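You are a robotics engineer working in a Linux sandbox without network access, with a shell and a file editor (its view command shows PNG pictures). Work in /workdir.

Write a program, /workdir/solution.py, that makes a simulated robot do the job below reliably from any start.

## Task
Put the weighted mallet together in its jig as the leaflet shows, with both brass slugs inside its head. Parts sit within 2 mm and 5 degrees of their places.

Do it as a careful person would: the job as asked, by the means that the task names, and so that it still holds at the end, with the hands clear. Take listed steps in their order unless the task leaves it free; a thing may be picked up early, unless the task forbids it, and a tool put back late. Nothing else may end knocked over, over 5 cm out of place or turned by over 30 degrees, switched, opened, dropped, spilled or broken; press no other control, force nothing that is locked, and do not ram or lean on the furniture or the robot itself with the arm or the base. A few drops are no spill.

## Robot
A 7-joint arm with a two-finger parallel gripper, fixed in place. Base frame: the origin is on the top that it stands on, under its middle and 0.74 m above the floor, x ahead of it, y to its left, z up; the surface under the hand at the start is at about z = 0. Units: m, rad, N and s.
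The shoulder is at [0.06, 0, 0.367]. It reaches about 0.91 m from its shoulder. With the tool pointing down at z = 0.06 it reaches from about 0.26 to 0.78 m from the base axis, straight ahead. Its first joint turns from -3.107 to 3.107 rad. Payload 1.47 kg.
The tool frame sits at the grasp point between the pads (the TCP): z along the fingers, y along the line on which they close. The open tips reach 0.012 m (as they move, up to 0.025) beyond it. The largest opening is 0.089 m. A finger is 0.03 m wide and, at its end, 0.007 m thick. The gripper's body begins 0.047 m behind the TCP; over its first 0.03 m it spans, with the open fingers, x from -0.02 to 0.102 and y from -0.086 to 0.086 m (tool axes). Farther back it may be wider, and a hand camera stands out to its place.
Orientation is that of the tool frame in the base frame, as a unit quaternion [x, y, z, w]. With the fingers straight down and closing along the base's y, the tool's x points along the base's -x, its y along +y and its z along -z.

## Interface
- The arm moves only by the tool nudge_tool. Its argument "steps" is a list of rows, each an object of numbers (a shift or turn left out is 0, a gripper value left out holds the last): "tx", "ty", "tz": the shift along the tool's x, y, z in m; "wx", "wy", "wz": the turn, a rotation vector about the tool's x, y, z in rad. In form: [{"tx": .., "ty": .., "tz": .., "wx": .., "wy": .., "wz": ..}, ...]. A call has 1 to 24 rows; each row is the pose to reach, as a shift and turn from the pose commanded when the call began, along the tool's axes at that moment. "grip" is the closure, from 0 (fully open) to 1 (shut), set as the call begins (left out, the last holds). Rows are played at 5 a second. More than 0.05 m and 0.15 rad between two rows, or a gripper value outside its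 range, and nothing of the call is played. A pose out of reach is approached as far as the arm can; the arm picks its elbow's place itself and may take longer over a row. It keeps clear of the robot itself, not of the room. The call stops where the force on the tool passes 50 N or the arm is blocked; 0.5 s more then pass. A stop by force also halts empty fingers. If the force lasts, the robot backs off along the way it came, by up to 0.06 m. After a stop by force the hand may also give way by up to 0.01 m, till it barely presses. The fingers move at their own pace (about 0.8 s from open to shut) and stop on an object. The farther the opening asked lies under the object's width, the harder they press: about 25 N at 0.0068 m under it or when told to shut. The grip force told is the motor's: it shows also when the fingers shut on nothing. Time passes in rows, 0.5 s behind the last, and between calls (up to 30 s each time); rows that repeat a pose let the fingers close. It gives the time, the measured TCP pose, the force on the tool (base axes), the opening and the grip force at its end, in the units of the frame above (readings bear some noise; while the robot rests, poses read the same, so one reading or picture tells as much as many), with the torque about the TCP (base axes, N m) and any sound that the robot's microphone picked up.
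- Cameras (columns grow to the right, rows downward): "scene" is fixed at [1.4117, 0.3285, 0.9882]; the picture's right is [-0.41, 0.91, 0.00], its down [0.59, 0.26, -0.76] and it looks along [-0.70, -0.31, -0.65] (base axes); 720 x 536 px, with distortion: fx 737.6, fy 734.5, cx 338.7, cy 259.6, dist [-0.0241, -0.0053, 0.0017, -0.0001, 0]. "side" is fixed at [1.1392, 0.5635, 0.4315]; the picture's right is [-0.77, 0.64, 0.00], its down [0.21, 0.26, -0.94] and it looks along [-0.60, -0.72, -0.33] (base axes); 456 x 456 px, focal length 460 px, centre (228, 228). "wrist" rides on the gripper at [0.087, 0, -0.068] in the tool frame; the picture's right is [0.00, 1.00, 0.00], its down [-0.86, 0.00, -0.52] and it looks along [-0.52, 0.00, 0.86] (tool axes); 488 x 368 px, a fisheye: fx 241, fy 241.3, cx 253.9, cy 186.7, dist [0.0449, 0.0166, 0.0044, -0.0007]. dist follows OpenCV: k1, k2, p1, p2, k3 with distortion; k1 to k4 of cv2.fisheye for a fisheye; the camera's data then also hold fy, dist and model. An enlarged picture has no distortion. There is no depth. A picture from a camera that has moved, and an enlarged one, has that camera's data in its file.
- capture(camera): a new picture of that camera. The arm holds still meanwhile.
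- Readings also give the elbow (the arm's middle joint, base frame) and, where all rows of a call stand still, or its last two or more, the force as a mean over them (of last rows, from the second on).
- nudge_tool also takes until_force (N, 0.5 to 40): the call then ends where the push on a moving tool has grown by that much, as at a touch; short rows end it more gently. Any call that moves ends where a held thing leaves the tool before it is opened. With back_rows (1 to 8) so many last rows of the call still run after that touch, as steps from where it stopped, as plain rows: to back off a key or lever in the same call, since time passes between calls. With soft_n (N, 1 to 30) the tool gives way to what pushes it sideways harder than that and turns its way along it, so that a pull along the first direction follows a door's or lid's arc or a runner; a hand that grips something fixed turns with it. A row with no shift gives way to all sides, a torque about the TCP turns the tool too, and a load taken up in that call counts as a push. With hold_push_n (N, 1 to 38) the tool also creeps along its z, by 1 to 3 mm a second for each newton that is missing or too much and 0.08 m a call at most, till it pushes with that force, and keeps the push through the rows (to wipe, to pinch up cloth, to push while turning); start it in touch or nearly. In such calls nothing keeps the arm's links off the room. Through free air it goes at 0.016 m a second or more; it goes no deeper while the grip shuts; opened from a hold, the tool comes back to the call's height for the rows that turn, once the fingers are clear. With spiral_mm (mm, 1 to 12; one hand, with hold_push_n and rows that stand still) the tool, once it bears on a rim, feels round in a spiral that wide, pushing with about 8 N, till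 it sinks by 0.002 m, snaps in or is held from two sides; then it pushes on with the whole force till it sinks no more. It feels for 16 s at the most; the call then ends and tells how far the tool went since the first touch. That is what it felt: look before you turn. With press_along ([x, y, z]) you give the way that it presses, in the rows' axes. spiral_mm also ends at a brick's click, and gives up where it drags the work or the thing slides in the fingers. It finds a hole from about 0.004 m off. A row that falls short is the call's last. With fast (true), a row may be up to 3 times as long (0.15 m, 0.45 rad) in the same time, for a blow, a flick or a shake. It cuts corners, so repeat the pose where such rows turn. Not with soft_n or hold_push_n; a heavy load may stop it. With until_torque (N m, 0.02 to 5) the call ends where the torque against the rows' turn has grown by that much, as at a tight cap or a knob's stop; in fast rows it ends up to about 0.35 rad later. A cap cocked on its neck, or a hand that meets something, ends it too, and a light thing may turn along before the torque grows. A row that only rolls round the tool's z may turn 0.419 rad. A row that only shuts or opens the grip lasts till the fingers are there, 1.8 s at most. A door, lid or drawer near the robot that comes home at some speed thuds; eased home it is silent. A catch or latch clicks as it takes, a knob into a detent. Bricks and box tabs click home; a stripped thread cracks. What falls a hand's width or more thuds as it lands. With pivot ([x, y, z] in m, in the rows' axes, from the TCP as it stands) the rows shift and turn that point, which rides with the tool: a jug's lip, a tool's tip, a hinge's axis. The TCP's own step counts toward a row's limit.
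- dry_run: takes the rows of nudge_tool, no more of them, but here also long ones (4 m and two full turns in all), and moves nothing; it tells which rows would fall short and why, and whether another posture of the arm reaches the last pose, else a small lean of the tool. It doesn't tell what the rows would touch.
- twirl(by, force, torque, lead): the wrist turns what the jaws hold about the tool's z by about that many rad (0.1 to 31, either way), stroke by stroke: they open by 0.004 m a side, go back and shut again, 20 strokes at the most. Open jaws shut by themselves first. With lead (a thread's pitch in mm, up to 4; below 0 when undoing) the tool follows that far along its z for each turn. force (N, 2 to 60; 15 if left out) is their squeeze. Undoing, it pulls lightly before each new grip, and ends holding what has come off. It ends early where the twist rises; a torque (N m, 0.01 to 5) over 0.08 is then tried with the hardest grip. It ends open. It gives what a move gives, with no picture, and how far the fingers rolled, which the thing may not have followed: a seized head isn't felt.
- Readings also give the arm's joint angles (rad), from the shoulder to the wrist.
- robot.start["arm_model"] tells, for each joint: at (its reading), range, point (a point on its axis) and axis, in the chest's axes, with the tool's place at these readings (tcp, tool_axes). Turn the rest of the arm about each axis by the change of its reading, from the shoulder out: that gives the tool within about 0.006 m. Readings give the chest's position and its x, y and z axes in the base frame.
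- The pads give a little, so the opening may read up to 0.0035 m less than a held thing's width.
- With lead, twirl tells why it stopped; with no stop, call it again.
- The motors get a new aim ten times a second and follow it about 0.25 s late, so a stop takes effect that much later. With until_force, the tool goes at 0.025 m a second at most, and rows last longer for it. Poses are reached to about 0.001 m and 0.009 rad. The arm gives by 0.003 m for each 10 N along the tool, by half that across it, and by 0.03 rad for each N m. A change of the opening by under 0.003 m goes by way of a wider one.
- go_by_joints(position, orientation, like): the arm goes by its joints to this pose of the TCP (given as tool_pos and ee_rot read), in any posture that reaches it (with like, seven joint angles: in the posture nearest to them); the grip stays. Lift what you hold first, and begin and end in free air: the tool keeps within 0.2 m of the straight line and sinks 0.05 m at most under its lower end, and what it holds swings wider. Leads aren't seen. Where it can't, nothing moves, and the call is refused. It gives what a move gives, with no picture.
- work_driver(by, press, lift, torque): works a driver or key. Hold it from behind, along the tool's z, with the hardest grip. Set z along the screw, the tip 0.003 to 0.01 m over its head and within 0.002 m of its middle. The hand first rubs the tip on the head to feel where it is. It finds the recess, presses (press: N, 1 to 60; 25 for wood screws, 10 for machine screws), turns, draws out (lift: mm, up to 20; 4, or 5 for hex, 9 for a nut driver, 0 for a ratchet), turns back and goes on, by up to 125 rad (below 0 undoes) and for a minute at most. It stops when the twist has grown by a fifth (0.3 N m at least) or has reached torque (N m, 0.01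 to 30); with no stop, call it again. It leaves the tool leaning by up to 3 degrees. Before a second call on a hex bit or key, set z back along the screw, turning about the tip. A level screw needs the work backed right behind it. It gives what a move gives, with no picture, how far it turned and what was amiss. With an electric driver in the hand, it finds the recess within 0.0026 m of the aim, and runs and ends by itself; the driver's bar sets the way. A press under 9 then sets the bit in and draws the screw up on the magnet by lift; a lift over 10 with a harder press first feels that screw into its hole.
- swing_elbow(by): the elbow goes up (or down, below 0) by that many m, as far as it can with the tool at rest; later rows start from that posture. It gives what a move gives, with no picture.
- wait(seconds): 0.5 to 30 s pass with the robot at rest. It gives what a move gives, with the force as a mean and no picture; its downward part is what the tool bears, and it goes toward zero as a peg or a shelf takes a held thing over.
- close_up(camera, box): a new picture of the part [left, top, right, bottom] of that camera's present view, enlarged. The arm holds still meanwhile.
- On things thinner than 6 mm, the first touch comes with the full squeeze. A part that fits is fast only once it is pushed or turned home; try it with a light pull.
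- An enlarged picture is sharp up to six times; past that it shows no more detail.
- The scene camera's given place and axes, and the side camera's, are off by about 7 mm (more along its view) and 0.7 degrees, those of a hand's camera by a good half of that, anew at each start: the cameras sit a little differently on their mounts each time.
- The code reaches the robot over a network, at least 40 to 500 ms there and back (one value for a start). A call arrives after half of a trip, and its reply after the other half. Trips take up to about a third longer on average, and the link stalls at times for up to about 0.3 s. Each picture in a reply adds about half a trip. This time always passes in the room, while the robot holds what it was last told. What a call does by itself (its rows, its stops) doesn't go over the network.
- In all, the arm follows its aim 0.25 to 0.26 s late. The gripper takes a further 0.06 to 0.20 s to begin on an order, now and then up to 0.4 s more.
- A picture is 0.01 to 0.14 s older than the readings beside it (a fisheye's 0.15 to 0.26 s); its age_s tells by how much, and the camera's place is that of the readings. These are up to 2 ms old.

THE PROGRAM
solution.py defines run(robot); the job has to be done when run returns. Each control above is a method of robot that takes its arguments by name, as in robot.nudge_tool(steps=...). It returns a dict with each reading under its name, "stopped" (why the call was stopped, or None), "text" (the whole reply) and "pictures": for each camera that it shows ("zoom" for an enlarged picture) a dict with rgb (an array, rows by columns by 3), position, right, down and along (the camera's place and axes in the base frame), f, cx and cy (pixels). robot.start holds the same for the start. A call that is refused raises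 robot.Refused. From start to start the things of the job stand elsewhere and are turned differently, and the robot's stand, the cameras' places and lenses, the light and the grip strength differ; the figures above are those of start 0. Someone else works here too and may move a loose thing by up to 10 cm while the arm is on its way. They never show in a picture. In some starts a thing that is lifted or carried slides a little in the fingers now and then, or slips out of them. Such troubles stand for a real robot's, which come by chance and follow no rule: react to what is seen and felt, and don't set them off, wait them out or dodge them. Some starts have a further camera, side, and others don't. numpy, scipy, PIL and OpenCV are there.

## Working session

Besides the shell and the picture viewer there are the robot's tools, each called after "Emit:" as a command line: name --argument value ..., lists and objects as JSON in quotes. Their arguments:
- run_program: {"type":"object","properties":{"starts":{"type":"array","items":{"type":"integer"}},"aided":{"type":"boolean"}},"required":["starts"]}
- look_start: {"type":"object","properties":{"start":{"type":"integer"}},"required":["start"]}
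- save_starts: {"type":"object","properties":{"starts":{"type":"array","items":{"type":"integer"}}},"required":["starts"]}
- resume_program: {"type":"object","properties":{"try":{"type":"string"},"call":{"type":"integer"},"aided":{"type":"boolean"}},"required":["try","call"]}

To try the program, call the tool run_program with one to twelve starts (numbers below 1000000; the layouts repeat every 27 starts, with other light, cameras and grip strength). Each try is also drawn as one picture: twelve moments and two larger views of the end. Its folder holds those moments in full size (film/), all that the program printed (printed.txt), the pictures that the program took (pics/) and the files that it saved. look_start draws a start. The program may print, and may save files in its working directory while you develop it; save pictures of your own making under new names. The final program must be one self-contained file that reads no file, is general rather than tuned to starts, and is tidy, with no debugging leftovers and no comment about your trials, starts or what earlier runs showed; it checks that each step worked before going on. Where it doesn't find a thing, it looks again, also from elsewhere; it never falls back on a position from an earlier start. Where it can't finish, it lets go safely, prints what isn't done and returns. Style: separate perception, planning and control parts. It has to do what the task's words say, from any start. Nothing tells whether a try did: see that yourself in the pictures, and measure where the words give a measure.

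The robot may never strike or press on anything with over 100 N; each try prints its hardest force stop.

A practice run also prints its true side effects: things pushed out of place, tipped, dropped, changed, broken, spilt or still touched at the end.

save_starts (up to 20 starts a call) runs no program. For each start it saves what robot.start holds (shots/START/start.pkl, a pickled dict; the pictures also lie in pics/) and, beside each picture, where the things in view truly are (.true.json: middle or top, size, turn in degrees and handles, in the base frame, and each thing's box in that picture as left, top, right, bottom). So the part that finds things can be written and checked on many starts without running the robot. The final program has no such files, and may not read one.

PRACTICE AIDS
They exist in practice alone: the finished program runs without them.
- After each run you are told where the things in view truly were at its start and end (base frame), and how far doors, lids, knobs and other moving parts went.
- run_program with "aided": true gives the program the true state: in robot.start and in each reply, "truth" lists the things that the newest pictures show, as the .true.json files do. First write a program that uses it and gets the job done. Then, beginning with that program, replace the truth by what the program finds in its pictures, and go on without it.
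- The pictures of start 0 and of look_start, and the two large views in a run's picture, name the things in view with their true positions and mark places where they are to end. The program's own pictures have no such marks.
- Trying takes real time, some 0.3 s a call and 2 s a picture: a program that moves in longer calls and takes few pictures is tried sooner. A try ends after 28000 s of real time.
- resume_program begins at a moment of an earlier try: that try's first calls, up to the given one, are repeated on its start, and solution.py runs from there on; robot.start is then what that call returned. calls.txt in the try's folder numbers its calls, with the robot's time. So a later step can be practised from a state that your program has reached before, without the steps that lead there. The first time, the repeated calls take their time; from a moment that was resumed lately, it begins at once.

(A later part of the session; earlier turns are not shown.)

View /workdir/runs/002_start0/pics/001_zoom.png

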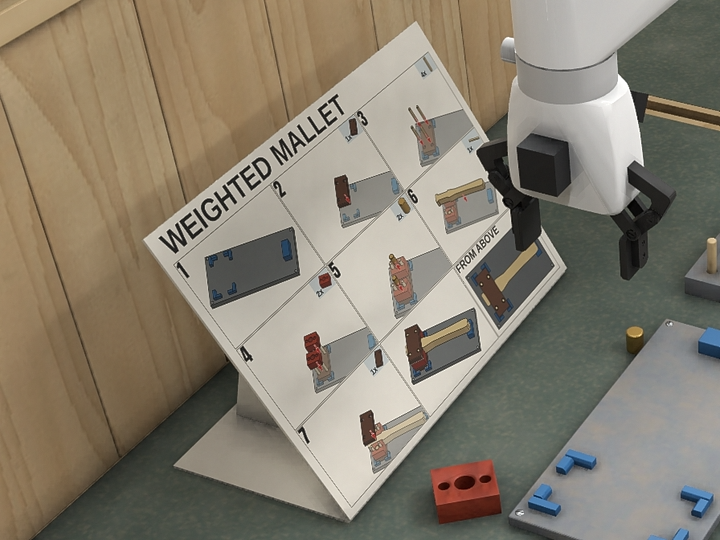

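View /workdir/runs/002_start0/pics/002_zoom.png

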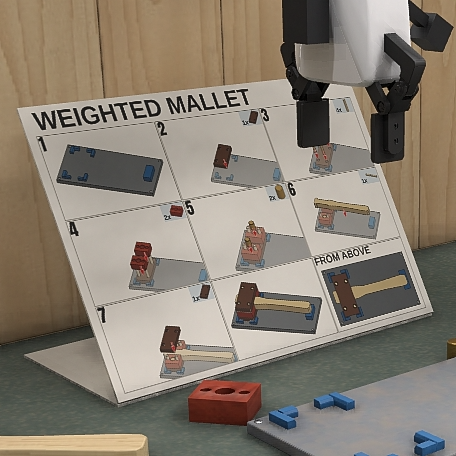

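View /workdir/runs/002_start0/pics/003_zoom.png

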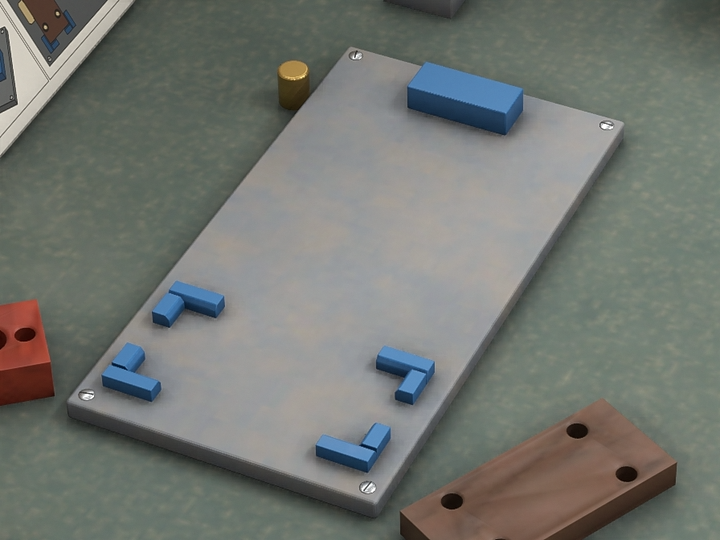

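View /workdir/runs/002_start0/pics/004_zoom.png

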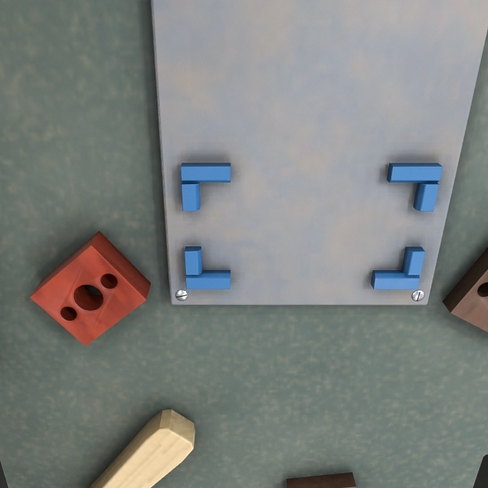

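View /workdir/runs/002_start0/film.png

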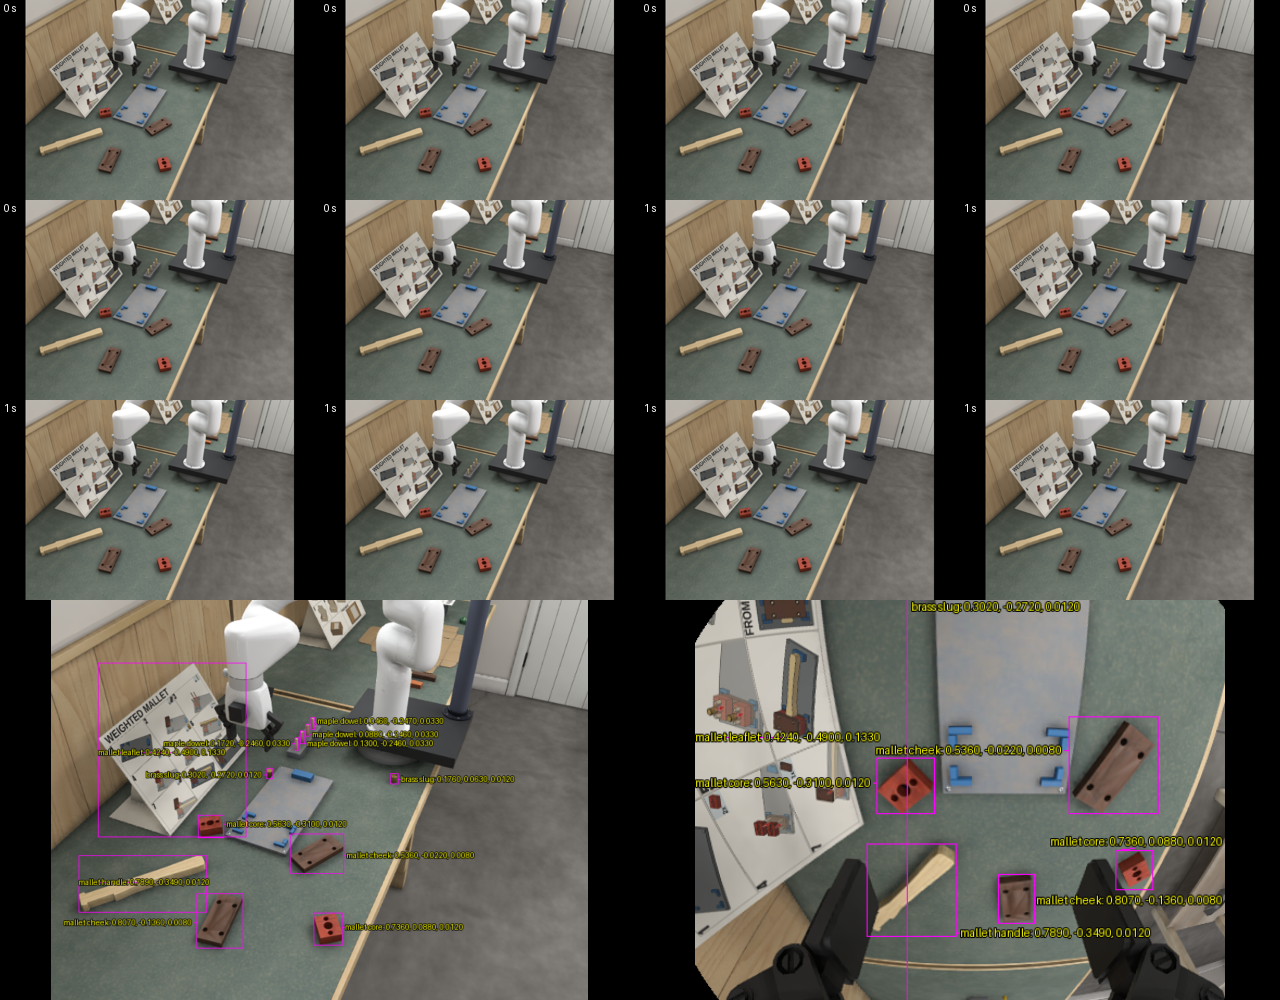

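```bash
cd /workdir && cat > solution.py <<'EOF'
import numpy as np
def run(robot):
    robot.nudge_tool(steps=[{'tx': -0.04*i/4, 'ty': 0.04*i, 'tz': -0.02*i} for i in range(1, 6)])
    for j in range(3):
        for i in range(3):
            x0 = 108 + 42*i + 12*j
            y0 = 150 + 32*j - 6*i
            r = robot.close_up(camera='side', box=[x0-4, y0-14, x0+60, y0+44])
    r = robot.close_up(camera='scene', box=[125, 130, 235, 215])
    r = robot.close_up(camera='scene', box=[125, 170, 235, 255])
    r = robot.close_up(camera='scene', box=[155, 190, 265, 275])
    r = robot.close_up(camera='scene', box=[30, 310, 220, 440])
    r = robot.close_up(camera='scene', box=[290, 140, 390, 220])
    r = robot.close_up(camera='scene', box=[320, 400, 420, 480])
    r = robot.close_up(camera='scene', box=[170, 385, 280, 475])
EOF
cat > lay.py <<'EOF'
import pickle, json, glob, numpy as np, cv2
for s in range(20):
    st = pickle.load(open(f'shots/{s}/start.pkl','rb'))
    print('start', s, st['tool_pos'], st['ee_rot'], list(st['pictures']), st['pictures']['scene']['position'], st['pictures']['scene']['rgb'].shape, st['pictures']['wrist']['rgb'].shape, st['chest position'])
    t = json.load(open(f'shots/{s}/pics/000_scene.true.json'))['things']
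    print('    ', '; '.join(f"{x['name'].split()[-1]} {x['centre'][0]:.3f},{x['centre'][1]:.3f} r{np.hypot(x['centre'][0]-.06,x['centre'][1]):.2f} {x['yaw']:.0f}" for x in t))
    print('    ', sorted(set((x['name'], tuple(x['size']), x['centre'][2]) for x in t)))
EOF
python3 lay.py; ls shots/0/pics
```

```text
start 0 [0.4872, -0.2184, 0.2587] [0.0, 1.0, 0.0, 0.0] ['scene', 'wrist', 'side'] [1.4117 0.3285 0.9882] (536, 720, 3) (368, 488, 3) [-0.0, 0.0, 0.3672]
     cheek 0.536,-0.022 r0.48 62; cheek 0.807,-0.136 r0.76 98; core 0.736,0.088 r0.68 -143; slug 0.176,0.063 r0.13 96; core 0.563,-0.310 r0.59 -51; slug 0.302,-0.272 r0.36 56; dowel 0.172,-0.246 r0.27 -180; dowel 0.130,-0.246 r0.26 -180; dowel 0.088,-0.246 r0.25 -180; dowel 0.046,-0.247 r0.25 -180; handle 0.789,-0.349 r0.81 140; leaflet 0.424,-0.490 r0.61 -178
     [('brass slug', (0.018, 0.018, 0.023), 0.012), ('mallet cheek', (0.056, 0.125, 0.016), 0.008), ('mallet core', (0.056, 0.048, 0.024), 0.012), ('mallet handle', (0.287, 0.038, 0.024), 0.012), ('mallet leaflet', (0.42, 0.193, 0.265), 0.133), ('maple dowel', (0.01, 0.01, 0.056), 0.033)]
start 1 [0.1951, 0.3775, 0.2771] [0.0, 1.0, 0.0, 0.0] ['scene', 'wrist', 'side'] [1.1358 0.6994 0.7536] (536, 720, 3) (368, 488, 3) [0.0001, 0.0001, 0.3669]
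     cheek 0.476,0.446 r0.61 75; cheek 0.775,0.293 r0.77 -50; core 0.627,0.398 r0.69 37; slug 0.316,0.093 r0.27 91; core 0.627,0.311 r0.65 155; slug 0.135,0.336 r0.34 18; dowel 0.316,0.424 r0.50 -159; dowel 0.277,0.408 r0.46 -159; dowel 0.238,0.393 r0.43 -159; dowel 0.199,0.378 r0.40 -159; handle 0.754,0.140 r0.71 -171; rack 0.257,0.401 r0.45 -159
     [('brass slug', (0.018, 0.018, 0.023), 0.012), ('dowel rack', (0.17, 0.044, 0.022), 0.011), ('mallet cheek', (0.056, 0.125, 0.016), 0.008), ('mallet core', (0.056, 0.048, 0.024), 0.012), ('mallet handle', (0.287, 0.038, 0.024), 0.012), ('maple dowel', (0.01, 0.01, 0.056), 0.033)]
start 2 [0.4243, -0.2766, 0.3025] [0.0, 1.0, 0.0, 0.0] ['scene', 'wrist', 'side'] [ 1.217  -0.06    0.8817] (536, 720, 3) (368, 488, 3) [-0.0001, -0.0, 0.3669]
     cheek 0.733,-0.176 r0.70 -33; cheek 0.778,-0.356 r0.80 18; core 0.737,-0.456 r0.82 151; slug 0.585,0.015 r0.53 79; core 0.633,-0.333 r0.66 61; slug 0.233,0.272 r0.32 13; dowel 0.448,0.110 r0.40 141; dowel 0.415,0.136 r0.38 141; dowel 0.383,0.162 r0.36 141; dowel 0.350,0.189 r0.35 141; handle 0.591,-0.466 r0.71 124; leaflet 0.247,-0.355 r0.40 135
     [('brass slug', (0.018, 0.018, 0.023), 0.012), ('mallet cheek', (0.056, 0.125, 0.016), 0.008), ('mallet core', (0.056, 0.048, 0.024), 0.012), ('mallet handle', (0.287, 0.038, 0.024), 0.012), ('mallet leaflet', (0.42, 0.193, 0.265), 0.133), ('maple dowel', (0.01, 0.01, 0.056), 0.033)]
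start 3 [0.5153, -0.1409, 0.2646] [-0.001, 1.0, 0.0, 0.001] ['scene', 'wrist', 'side'] [0.2726 0.5614 0.8629] (536, 720, 3) (368, 488, 3) [0.0001, 0.0, 0.3671]
     cheek 0.521,-0.232 r0.52 143; cheek 0.736,-0.133 r0.69 126; core 0.597,-0.346 r0.64 -12; slug 0.164,-0.001 r0.10 23; core 0.601,-0.069 r0.55 143; slug 0.239,0.099 r0.20 137; dowel 0.280,0.187 r0.29 102; dowel 0.271,0.228 r0.31 102; dowel 0.262,0.269 r0.34 102; dowel 0.253,0.310 r0.37 102; handle 0.721,-0.434 r0.79 52; leaflet 0.335,-0.345 r0.44 132
     [('brass slug', (0.018, 0.018, 0.023), 0.012), ('mallet cheek', (0.056, 0.125, 0.016), 0.008), ('mallet core', (0.056, 0.048, 0.024), 0.012), ('mallet handle', (0.287, 0.038, 0.024), 0.012), ('mallet leaflet', (0.42, 0.193, 0.265), 0.133), ('maple dowel', (0.01, 0.01, 0.056), 0.033)]
start 4 [0.3528, 0.1268, 0.3184] [0.0, 1.0, 0.0, 0.0] ['scene', 'wrist', 'side'] [ 1.2529 -0.2812  0.7484] (536, 720, 3) (368, 488, 3) [0.0, -0.0002, 0.3669]
     cheek 0.262,-0.207 r0.29 40; cheek 0.573,-0.321 r0.61 26; core 0.791,-0.358 r0.81 -10; slug 0.395,0.143 r0.36 -28; core 0.678,-0.148 r0.64 57; slug 0.230,0.022 r0.17 30; dowel 0.246,0.095 r0.21 139; dowel 0.214,0.123 r0.20 139; dowel 0.182,0.151 r0.19 139; dowel 0.151,0.178 r0.20 139; handle 0.561,-0.499 r0.71 135; rack 0.198,0.137 r0.19 139
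     [('brass slug', (0.018, 0.018, 0.023), 0.012), ('dowel rack', (0.17, 0.044, 0.022), 0.011), ('mallet cheek', (0.056, 0.125, 0.016), 0.008), ('mallet core', (0.056, 0.048, 0.024), 0.012), ('mallet handle', (0.287, 0.038, 0.024), 0.012), ('maple dowel', (0.01, 0.01, 0.056), 0.033)]
start 5 [0.4039, 0.1602, 0.3157] [0.0, 1.0, 0.0, 0.0] ['scene', 'wrist', 'side'] [-0.3042  0.385   0.7573] (536, 720, 3) (368, 488, 3) [-0.0, 0.0, 0.367]
     cheek 0.534,0.365 r0.60 71; cheek 0.643,0.235 r0.63 165; core 0.674,0.371 r0.72 150; slug 0.046,0.275 r0.28 -167; core 0.739,0.030 r0.68 138; slug 0.121,0.307 r0.31 -66; dowel 0.212,0.415 r0.44 180; dowel 0.170,0.415 r0.43 180; dowel 0.128,0.415 r0.42 180; dowel 0.086,0.415 r0.42 180; handle 0.683,0.118 r0.63 176; leaflet 0.381,-0.076 r0.33 -169
     [('brass slug', (0.018, 0.018, 0.023), 0.012), ('mallet cheek', (0.056, 0.125, 0.016), 0.008), ('mallet core', (0.056, 0.048, 0.024), 0.012), ('mallet handle', (0.287, 0.038, 0.024), 0.012), ('mallet leaflet', (0.42, 0.193, 0.265), 0.133), ('maple dowel', (0.01, 0.01, 0.056), 0.033)]
start 6 [0.3159, 0.2756, 0.3214] [0.0, 1.0, 0.0, 0.0] ['scene', 'wrist', 'side'] [0.5518 0.9728 0.6601] (536, 720, 3) (368, 488, 3) [-0.0001, 0.0, 0.367]
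     cheek 0.267,0.208 r0.29 -97; cheek 0.531,0.500 r0.69 69; core 0.705,0.361 r0.74 -123; slug 0.187,-0.051 r0.14 -133; core 0.537,0.327 r0.58 -34; slug 0.489,-0.051 r0.43 46; dowel 0.254,-0.094 r0.22 -99; dowel 0.247,-0.136 r0.23 -99; dowel 0.241,-0.177 r0.25 -99; dowel 0.234,-0.219 r0.28 -99; handle 0.733,0.237 r0.71 -153
     [('brass slug', (0.018, 0.018, 0.023), 0.012), ('mallet cheek', (0.056, 0.125, 0.016), 0.008), ('mallet core', (0.056, 0.048, 0.024), 0.012), ('mallet handle', (0.287, 0.038, 0.024), 0.012), ('maple dowel', (0.01, 0.01, 0.056), 0.033)]
start 7 [0.4613, -0.0387, 0.2744] [0.0, 1.0, 0.0, 0.0] ['scene', 'wrist', 'side'] [ 1.1755 -0.4654  0.7497] (536, 720, 3) (368, 488, 3) [0.0, 0.0, 0.367]
     cheek 0.636,-0.329 r0.66 35; cheek 0.557,-0.444 r0.67 -178; core 0.635,-0.532 r0.78 124; slug 0.149,-0.118 r0.15 -174; core 0.375,-0.596 r0.67 -120; slug 0.237,-0.370 r0.41 -48; dowel 0.287,0.070 r0.24 117; dowel 0.267,0.107 r0.23 117; dowel 0.248,0.144 r0.24 117; dowel 0.229,0.182 r0.25 117; handle 0.465,-0.530 r0.67 132; rack 0.258,0.126 r0.23 117
     [('brass slug', (0.018, 0.018, 0.023), 0.012), ('dowel rack', (0.17, 0.044, 0.022), 0.011), ('mallet cheek', (0.056, 0.125, 0.016), 0.008), ('mallet core', (0.056, 0.048, 0.024), 0.012), ('mallet handle', (0.287, 0.038, 0.024), 0.012), ('maple dowel', (0.01, 0.01, 0.056), 0.033)]
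start 8 [0.4253, 0.3231, 0.3296] [0.0, 1.0, 0.0, 0.0] ['scene', 'wrist', 'side'] [0.4873 0.9064 0.7784] (536, 720, 3) (368, 488, 3) [-0.0001, -0.0, 0.3671]
     cheek 0.412,0.393 r0.53 32; cheek 0.577,0.385 r0.64 -126; core 0.652,0.477 r0.76 -6; slug 0.260,0.143 r0.25 -34; core 0.779,0.366 r0.81 -165; slug 0.147,0.082 r0.12 -167; dowel 0.297,-0.127 r0.27 -144; dowel 0.263,-0.151 r0.25 -144; dowel 0.229,-0.176 r0.24 -144; dowel 0.195,-0.200 r0.24 -144; handle 0.685,0.133 r0.64 38
     [('brass slug', (0.018, 0.018, 0.023), 0.012), ('mallet cheek', (0.056, 0.125, 0.016), 0.008), ('mallet core', (0.056, 0.048, 0.024), 0.012), ('mallet handle', (0.287, 0.038, 0.024), 0.012), ('maple dowel', (0.01, 0.01, 0.056), 0.033)]
start 9 [0.2276, 0.401, 0.283] [0.0, 1.0, 0.0, 0.0] ['scene', 'wrist', 'side'] [0.9043 0.6667 0.9259] (536, 720, 3) (368, 488, 3) [0.0, -0.0001, 0.3669]
     cheek 0.321,0.306 r0.40 -117; cheek 0.564,0.294 r0.58 -170; core 0.653,0.132 r0.61 -178; slug 0.213,-0.001 r0.15 -75; core 0.872,0.105 r0.82 65; slug -0.101,0.224 r0.28 -109; dowel 0.121,0.266 r0.27 146; dowel 0.086,0.289 r0.29 146; dowel 0.052,0.313 r0.31 146; dowel 0.017,0.336 r0.34 146; handle 0.655,0.025 r0.60 177; rack 0.069,0.301 r0.30 146
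     [('brass slug', (0.018, 0.018, 0.023), 0.012), ('dowel rack', (0.17, 0.044, 0.022), 0.011), ('mallet cheek', (0.056, 0.125, 0.016), 0.008), ('mallet core', (0.056, 0.048, 0.024), 0.012), ('mallet handle', (0.287, 0.038, 0.024), 0.012), ('maple dowel', (0.01, 0.01, 0.056), 0.033)]
start 10 [0.3355, -0.3638, 0.2751] [-0.001, 1.0, 0.0, 0.0] ['scene', 'wrist', 'side'] [0.4176 0.5401 0.837 ] (536, 720, 3) (368, 488, 3) [-0.0003, 0.0, 0.367]
     cheek 0.699,-0.228 r0.68 -130; cheek 0.549,-0.062 r0.49 -170; core 0.785,-0.382 r0.82 44; slug 0.293,-0.241 r0.34 145; core 0.660,-0.340 r0.69 0; slug 0.213,-0.146 r0.21 148; dowel 0.314,0.084 r0.27 98; dowel 0.308,0.126 r0.28 98; dowel 0.303,0.168 r0.30 98; dowel 0.297,0.209 r0.32 98; handle 0.528,-0.579 r0.74 -54; leaflet 0.172,-0.388 r0.40 133
     [('brass slug', (0.018, 0.018, 0.023), 0.012), ('mallet cheek', (0.056, 0.125, 0.016), 0.008), ('mallet core', (0.056, 0.048, 0.024), 0.012), ('mallet handle', (0.287, 0.038, 0.024), 0.012), ('mallet leaflet', (0.42, 0.193, 0.265), 0.133), ('maple dowel', (0.01, 0.01, 0.056), 0.033)]
start 11 [0.4621, -0.0305, 0.2924] [-0.001, 1.0, 0.0, 0.0] ['scene', 'wrist', 'side'] [ 0.6421 -1.2286  0.869 ] (536, 720, 3) (368, 488, 3) [-0.0, 0.0002, 0.3669]
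     cheek 0.210,-0.107 r0.18 96; cheek 0.210,0.090 r0.17 67; core 0.422,0.219 r0.42 -80; slug 0.668,-0.249 r0.66 -108; core 0.209,0.271 r0.31 -44; slug 0.458,-0.425 r0.58 104; dowel 0.676,-0.316 r0.69 -33; dowel 0.711,-0.339 r0.73 -33; dowel 0.747,-0.362 r0.78 -33; dowel 0.782,-0.384 r0.82 -33; handle 0.446,0.019 r0.39 -45; leaflet 0.659,0.016 r0.60 -42
     [('brass slug', (0.018, 0.018, 0.023), 0.012), ('mallet cheek', (0.056, 0.125, 0.016), 0.008), ('mallet core', (0.056, 0.048, 0.024), 0.012), ('mallet handle', (0.287, 0.038, 0.024), 0.012), ('mallet leaflet', (0.42, 0.193, 0.265), 0.133), ('maple dowel', (0.01, 0.01, 0.056), 0.033)]
start 12 [0.2425, 0.2841, 0.2864] [0.0, 1.0, 0.0, 0.0] ['scene', 'wrist', 'side'] [ 0.1207 -0.5809  0.8235] (536, 720, 3) (368, 488, 3) [0.0, 0.0001, 0.367]
     cheek 0.148,0.315 r0.33 -49; cheek 0.032,0.490 r0.49 -18; core 0.156,0.500 r0.51 163; slug -0.028,-0.174 r0.19 -162; core 0.245,0.521 r0.55 63; slug 0.164,-0.161 r0.19 -62; dowel 0.289,-0.199 r0.30 -101; dowel 0.281,-0.240 r0.33 -101; dowel 0.273,-0.282 r0.35 -101; dowel 0.265,-0.323 r0.38 -101; handle 0.343,0.554 r0.62 91; leaflet 0.541,0.074 r0.49 -82
     [('brass slug', (0.018, 0.018, 0.023), 0.012), ('mallet cheek', (0.056, 0.125, 0.016), 0.008), ('mallet core', (0.056, 0.048, 0.024), 0.012), ('mallet handle', (0.287, 0.038, 0.024), 0.012), ('mallet leaflet', (0.42, 0.193, 0.265), 0.133), ('maple dowel', (0.01, 0.01, 0.056), 0.033)]
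start 13 [0.2964, -0.2042, 0.2875] [0.0, 1.0, 0.0, 0.0] ['scene', 'wrist', 'side'] [0.5285 0.662  0.8944] (536, 720, 3) (368, 488, 3) [0.0002, 0.0001, 0.3671]
     cheek 0.442,0.164 r0.42 -121; cheek 0.500,0.379 r0.58 6; core 0.293,0.355 r0.42 -69; slug 0.349,-0.177 r0.34 -18; core 0.709,0.202 r0.68 85; slug -0.139,-0.185 r0.27 129; dowel 0.098,-0.233 r0.24 -153; dowel 0.061,-0.252 r0.25 -153; dowel 0.023,-0.271 r0.27 -153; dowel -0.014,-0.290 r0.30 -153; handle 0.628,0.031 r0.57 174; leaflet 0.457,-0.280 r0.49 -141; rack 0.042,-0.261 r0.26 -153
     [('brass slug', (0.018, 0.018, 0.023), 0.012), ('dowel rack', (0.17, 0.044, 0.022), 0.011), ('mallet cheek', (0.056, 0.125, 0.016), 0.008), ('mallet core', (0.056, 0.048, 0.024), 0.012), ('mallet handle', (0.287, 0.038, 0.024), 0.012), ('mallet leaflet', (0.42, 0.193, 0.265), 0.133), ('maple dowel', (0.01, 0.01, 0.056), 0.033)]
start 14 [0.4541, -0.089, 0.2766] [0.0, 1.0, 0.0, 0.0] ['scene', 'wrist', 'side'] [0.5597 0.5415 0.9041] (536, 720, 3) (368, 488, 3) [-0.0, -0.0002, 0.3669]
     cheek 0.341,0.230 r0.36 -138; cheek 0.442,0.289 r0.48 -136; core 0.523,0.183 r0.50 -150; slug 0.250,-0.269 r0.33 -178; core 0.598,0.302 r0.62 41; slug -0.074,-0.204 r0.24 124; dowel 0.138,-0.257 r0.27 -143; dowel 0.104,-0.282 r0.29 -143; dowel 0.071,-0.308 r0.31 -143; dowel 0.038,-0.333 r0.33 -143; handle 0.578,0.040 r0.52 -144; leaflet 0.560,-0.236 r0.55 -136
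     [('brass slug', (0.018, 0.018, 0.023), 0.012), ('mallet cheek', (0.056, 0.125, 0.016), 0.008), ('mallet core', (0.056, 0.048, 0.024), 0.012), ('mallet handle', (0.287, 0.038, 0.024), 0.012), ('mallet leaflet', (0.42, 0.193, 0.265), 0.133), ('maple dowel', (0.01, 0.01, 0.056), 0.033)]
start 15 [0.5063, -0.1692, 0.2812] [0.0, 1.0, 0.001, 0.0] ['scene', 'wrist', 'side'] [0.9444 1.0892 0.8616] (536, 720, 3) (368, 488, 3) [0.0001, 0.0, 0.3669]
     cheek 0.511,0.457 r0.64 121; cheek 0.417,0.321 r0.48 174; core 0.654,0.363 r0.70 -147; slug 0.463,-0.062 r0.41 127; core 0.792,0.272 r0.78 126; slug 0.157,-0.012 r0.10 54; dowel 0.224,-0.186 r0.25 -160; dowel 0.184,-0.200 r0.24 -160; dowel 0.145,-0.214 r0.23 -160; dowel 0.105,-0.229 r0.23 -160; handle 0.701,0.139 r0.66 122; leaflet 0.619,-0.180 r0.59 -138; rack 0.164,-0.207 r0.23 -160
     [('brass slug', (0.018, 0.018, 0.023), 0.012), ('dowel rack', (0.17, 0.044, 0.022), 0.011), ('mallet cheek', (0.056, 0.125, 0.016), 0.008), ('mallet core', (0.056, 0.048, 0.024), 0.012), ('mallet handle', (0.287, 0.038, 0.024), 0.012), ('mallet leaflet', (0.42, 0.193, 0.265), 0.133), ('maple dowel', (0.01, 0.01, 0.056), 0.033)]
start 16 [0.2471, -0.3479, 0.2618] [0.0, 1.0, 0.0, 0.0] ['scene', 'wrist', 'side'] [0.9165 0.3004 0.8382] (536, 720, 3) (368, 488, 3) [0.0002, -0.0001, 0.3671]
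     cheek 0.580,-0.174 r0.55 -173; cheek 0.684,-0.104 r0.63 -153; core 0.814,-0.239 r0.79 -166; slug 0.245,-0.010 r0.19 -33; core 0.758,0.028 r0.70 97; slug 0.273,-0.053 r0.22 148; dowel 0.120,-0.228 r0.24 159; dowel 0.081,-0.212 r0.21 159; dowel 0.042,-0.197 r0.20 159; dowel 0.003,-0.182 r0.19 159; handle 0.730,-0.328 r0.75 178; rack 0.061,-0.205 r0.21 159; leaflet 0.504,-0.510 r0.68 -170
     [('brass slug', (0.018, 0.018, 0.023), 0.012), ('dowel rack', (0.17, 0.044, 0.022), 0.011), ('mallet cheek', (0.056, 0.125, 0.016), 0.008), ('mallet core', (0.056, 0.048, 0.024), 0.012), ('mallet handle', (0.287, 0.038, 0.024), 0.012), ('mallet leaflet', (0.42, 0.193, 0.265), 0.133), ('maple dowel', (0.01, 0.01, 0.056), 0.033)]
start 17 [0.3503, -0.3019, 0.3011] [0.0, 1.0, 0.0, 0.0] ['scene', 'wrist', 'side'] [0.1823 0.7887 1.0779] (536, 720, 3) (368, 488, 3) [-0.0, -0.0001, 0.3667]
     cheek 0.290,-0.164 r0.28 54; cheek 0.626,-0.165 r0.59 107; core 0.795,-0.364 r0.82 -75; slug 0.401,0.074 r0.35 83; core 0.690,-0.273 r0.69 -151; slug 0.364,0.234 r0.38 -155; dowel 0.249,0.103 r0.22 119; dowel 0.229,0.140 r0.22 119; dowel 0.209,0.177 r0.23 119; dowel 0.188,0.214 r0.25 119; handle 0.593,-0.467 r0.71 121; leaflet 0.248,-0.395 r0.44 143
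     [('brass slug', (0.018, 0.018, 0.023), 0.012), ('mallet cheek', (0.056, 0.125, 0.016), 0.008), ('mallet core', (0.056, 0.048, 0.024), 0.012), ('mallet handle', (0.287, 0.038, 0.024), 0.012), ('mallet leaflet', (0.42, 0.193, 0.265), 0.133), ('maple dowel', (0.01, 0.01, 0.056), 0.033)]
start 18 [0.4049, -0.0603, 0.3539] [-0.001, 1.0, 0.0, 0.0] ['scene', 'wrist', 'side'] [0.095  0.5797 0.7011] (536, 720, 3) (368, 488, 3) [-0.0002, 0.0, 0.367]
     cheek 0.743,-0.405 r0.79 -152; cheek 0.556,-0.206 r0.54 124; core 0.837,-0.209 r0.80 -99; slug 0.295,0.315 r0.39 -62; core 0.706,-0.203 r0.68 -116; slug 0.189,-0.061 r0.14 -41; dowel 0.260,0.118 r0.23 118; dowel 0.240,0.155 r0.24 118; dowel 0.220,0.192 r0.25 118; dowel 0.200,0.229 r0.27 118; handle 0.576,-0.412 r0.66 136; leaflet 0.221,-0.334 r0.37 142
     [('brass slug', (0.018, 0.018, 0.023), 0.012), ('mallet cheek', (0.056, 0.125, 0.016), 0.008), ('mallet core', (0.056, 0.048, 0.024), 0.012), ('mallet handle', (0.287, 0.038, 0.024), 0.012), ('mallet leaflet', (0.42, 0.193, 0.265), 0.133), ('maple dowel', (0.01, 0.01, 0.056), 0.033)]
start 19 [0.3465, -0.1784, 0.2568] [0.0, 1.0, 0.0, 0.0] ['scene', 'wrist', 'side'] [ 0.7937 -1.1008  0.6485] (536, 720, 3) (368, 488, 3) [-0.0011, 0.0, 0.3671]
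     cheek 0.512,-0.435 r0.63 139; cheek 0.382,-0.577 r0.66 -179; core 0.225,-0.775 r0.79 -13; slug 0.475,-0.035 r0.42 -96; core 0.375,-0.717 r0.78 96; slug 0.391,0.128 r0.35 -56; dowel 0.205,-0.003 r0.15 63; dowel 0.224,0.035 r0.17 63; dowel 0.243,0.073 r0.20 63; dowel 0.262,0.110 r0.23 63; handle 0.149,-0.565 r0.57 96; rack 0.234,0.054 r0.18 63
     [('brass slug', (0.018, 0.018, 0.023), 0.012), ('dowel rack', (0.17, 0.044, 0.022), 0.011), ('mallet cheek', (0.056, 0.125, 0.016), 0.008), ('mallet core', (0.056, 0.048, 0.024), 0.012), ('mallet handle', (0.287, 0.038, 0.024), 0.012), ('maple dowel', (0.01, 0.01, 0.056), 0.033)]
000_scene.json
000_scene.png
000_scene.true.json
000_side.json
000_side.png
000_side.true.json
000_wrist.json
000_wrist.png
000_wrist.true.json
```

Emit:
run_program --starts '[0]' --aided true

```text
start 0: the program ran to its end; ended at 6 s after 17 calls; force stops 0; side effects: none; picture: runs/003_start0/film.png
truly, at the start (base frame, m): mallet cheek middle [0.536, -0.022, 0.008], turned 62.0 degrees; mallet cheek middle [0.807, -0.136, 0.008], turned 98.0 degrees; mallet core middle [0.736, 0.088, 0.012], turned -143.0 degrees; brass slug middle [0.176, 0.063, 0.012], turned 96.0 degrees; mallet core middle [0.563, -0.31, 0.012], turned -51.0 degrees; brass slug middle [0.302, -0.272, 0.012], turned 56.0 degrees; maple dowel middle [0.172, -0.246, 0.033], turned -180.0 degrees; maple dowel middle [0.13, -0.246, 0.033], turned -180.0 degrees; maple dowel middle [0.088, -0.246, 0.033], turned -180.0 degrees; maple dowel middle [0.046, -0.247, 0.033], turned -180.0 degrees; mallet handle middle [0.789, -0.349, 0.012], turned 140.0 degrees; mallet leaflet middle [0.424, -0.49, 0.133], turned -178.0 degrees
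truly, at the end (base frame, m): mallet cheek middle [0.536, -0.022, 0.008], turned 62.0 degrees; mallet cheek middle [0.807, -0.136, 0.008], turned 98.0 degrees; mallet core middle [0.736, 0.088, 0.012], turned -143.0 degrees; brass slug middle [0.176, 0.063, 0.012], turned 96.0 degrees; mallet core middle [0.563, -0.31, 0.012], turned -51.0 degrees; brass slug middle [0.302, -0.272, 0.012], turned 56.0 degrees; maple dowel middle [0.172, -0.246, 0.033], turned -180.0 degrees; maple dowel middle [0.13, -0.246, 0.033], turned -180.0 degrees; maple dowel middle [0.088, -0.246, 0.033], turned -180.0 degrees; maple dowel middle [0.046, -0.247, 0.033], turned -180.0 degrees; mallet handle middle [0.789, -0.349, 0.012], turned 140.0 degrees
```

```bash
cd /workdir && cat > mont.py <<'EOF'
import sys, cv2, numpy as np
def mont(files, out, cols, w=None, labels=True):
    ims = [cv2.imread(f) if isinstance(f, str) else f for f in files]
    if w: ims = [cv2.resize(i, (w, int(i.shape[0]*w/i.shape[1])), interpolation=cv2.INTER_AREA if w < i.shape[1] else cv2.INTER_CUBIC) for i in ims]
    H = max(i.shape[0] for i in ims); W = max(i.shape[1] for i in ims)
    rows = (len(ims)+cols-1)//cols
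    M = np.zeros((rows*H, cols*W, 3), np.uint8)
    for k, i in enumerate(ims):
        y, x = k//cols*H, k%cols*W
        M[y:y+i.shape[0], x:x+i.shape[1]] = i
        if labels and isinstance(files[k], str):
            p = files[k].split('/')
            cv2.putText(M, (p[-3] if p[0]=='shots' else '') + ' ' + p[-1][:-4], (x+3, y+14), 0, 0.45, (0,255,255), 1)
    cv2.imwrite(out, M)
if __name__ == '__main__':
    mont(sys.argv[4:], sys.argv[1], int(sys.argv[2]), int(sys.argv[3]) or None)
EOF
mkdir -p v; ls runs/003_start0/pics/*.png
python3 mont.py v/a.png 3 0 $(ls runs/003_start0/pics/*zoom.png | head -9)
python3 mont.py v/b.png 3 560 $(ls runs/003_start0/pics/*zoom.png | tail -7)
python3 mont.py v/c.png 4 480 $(for i in 1 2 3 4 5 6 7 8 9 10 11 12; do echo shots/$i/pics/000_scene.png; done)
```

```text
runs/003_start0/pics/000_scene.png
runs/003_start0/pics/000_side.png
runs/003_start0/pics/000_wrist.png
runs/003_start0/pics/002_zoom.png
runs/003_start0/pics/003_zoom.png
runs/003_start0/pics/004_zoom.png
runs/003_start0/pics/005_zoom.png
runs/003_start0/pics/006_zoom.png
runs/003_start0/pics/007_zoom.png
runs/003_start0/pics/008_zoom.png
runs/003_start0/pics/009_zoom.png
runs/003_start0/pics/010_zoom.png
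runs/003_start0/pics/011_zoom.png
runs/003_start0/pics/012_zoom.png
runs/003_start0/pics/014_zoom.png
runs/003_start0/pics/015_zoom.png
runs/003_start0/pics/016_zoom.png
runs/003_start0/pics/017_zoom.png
runs/003_start0/pics/018_zoom.png
```

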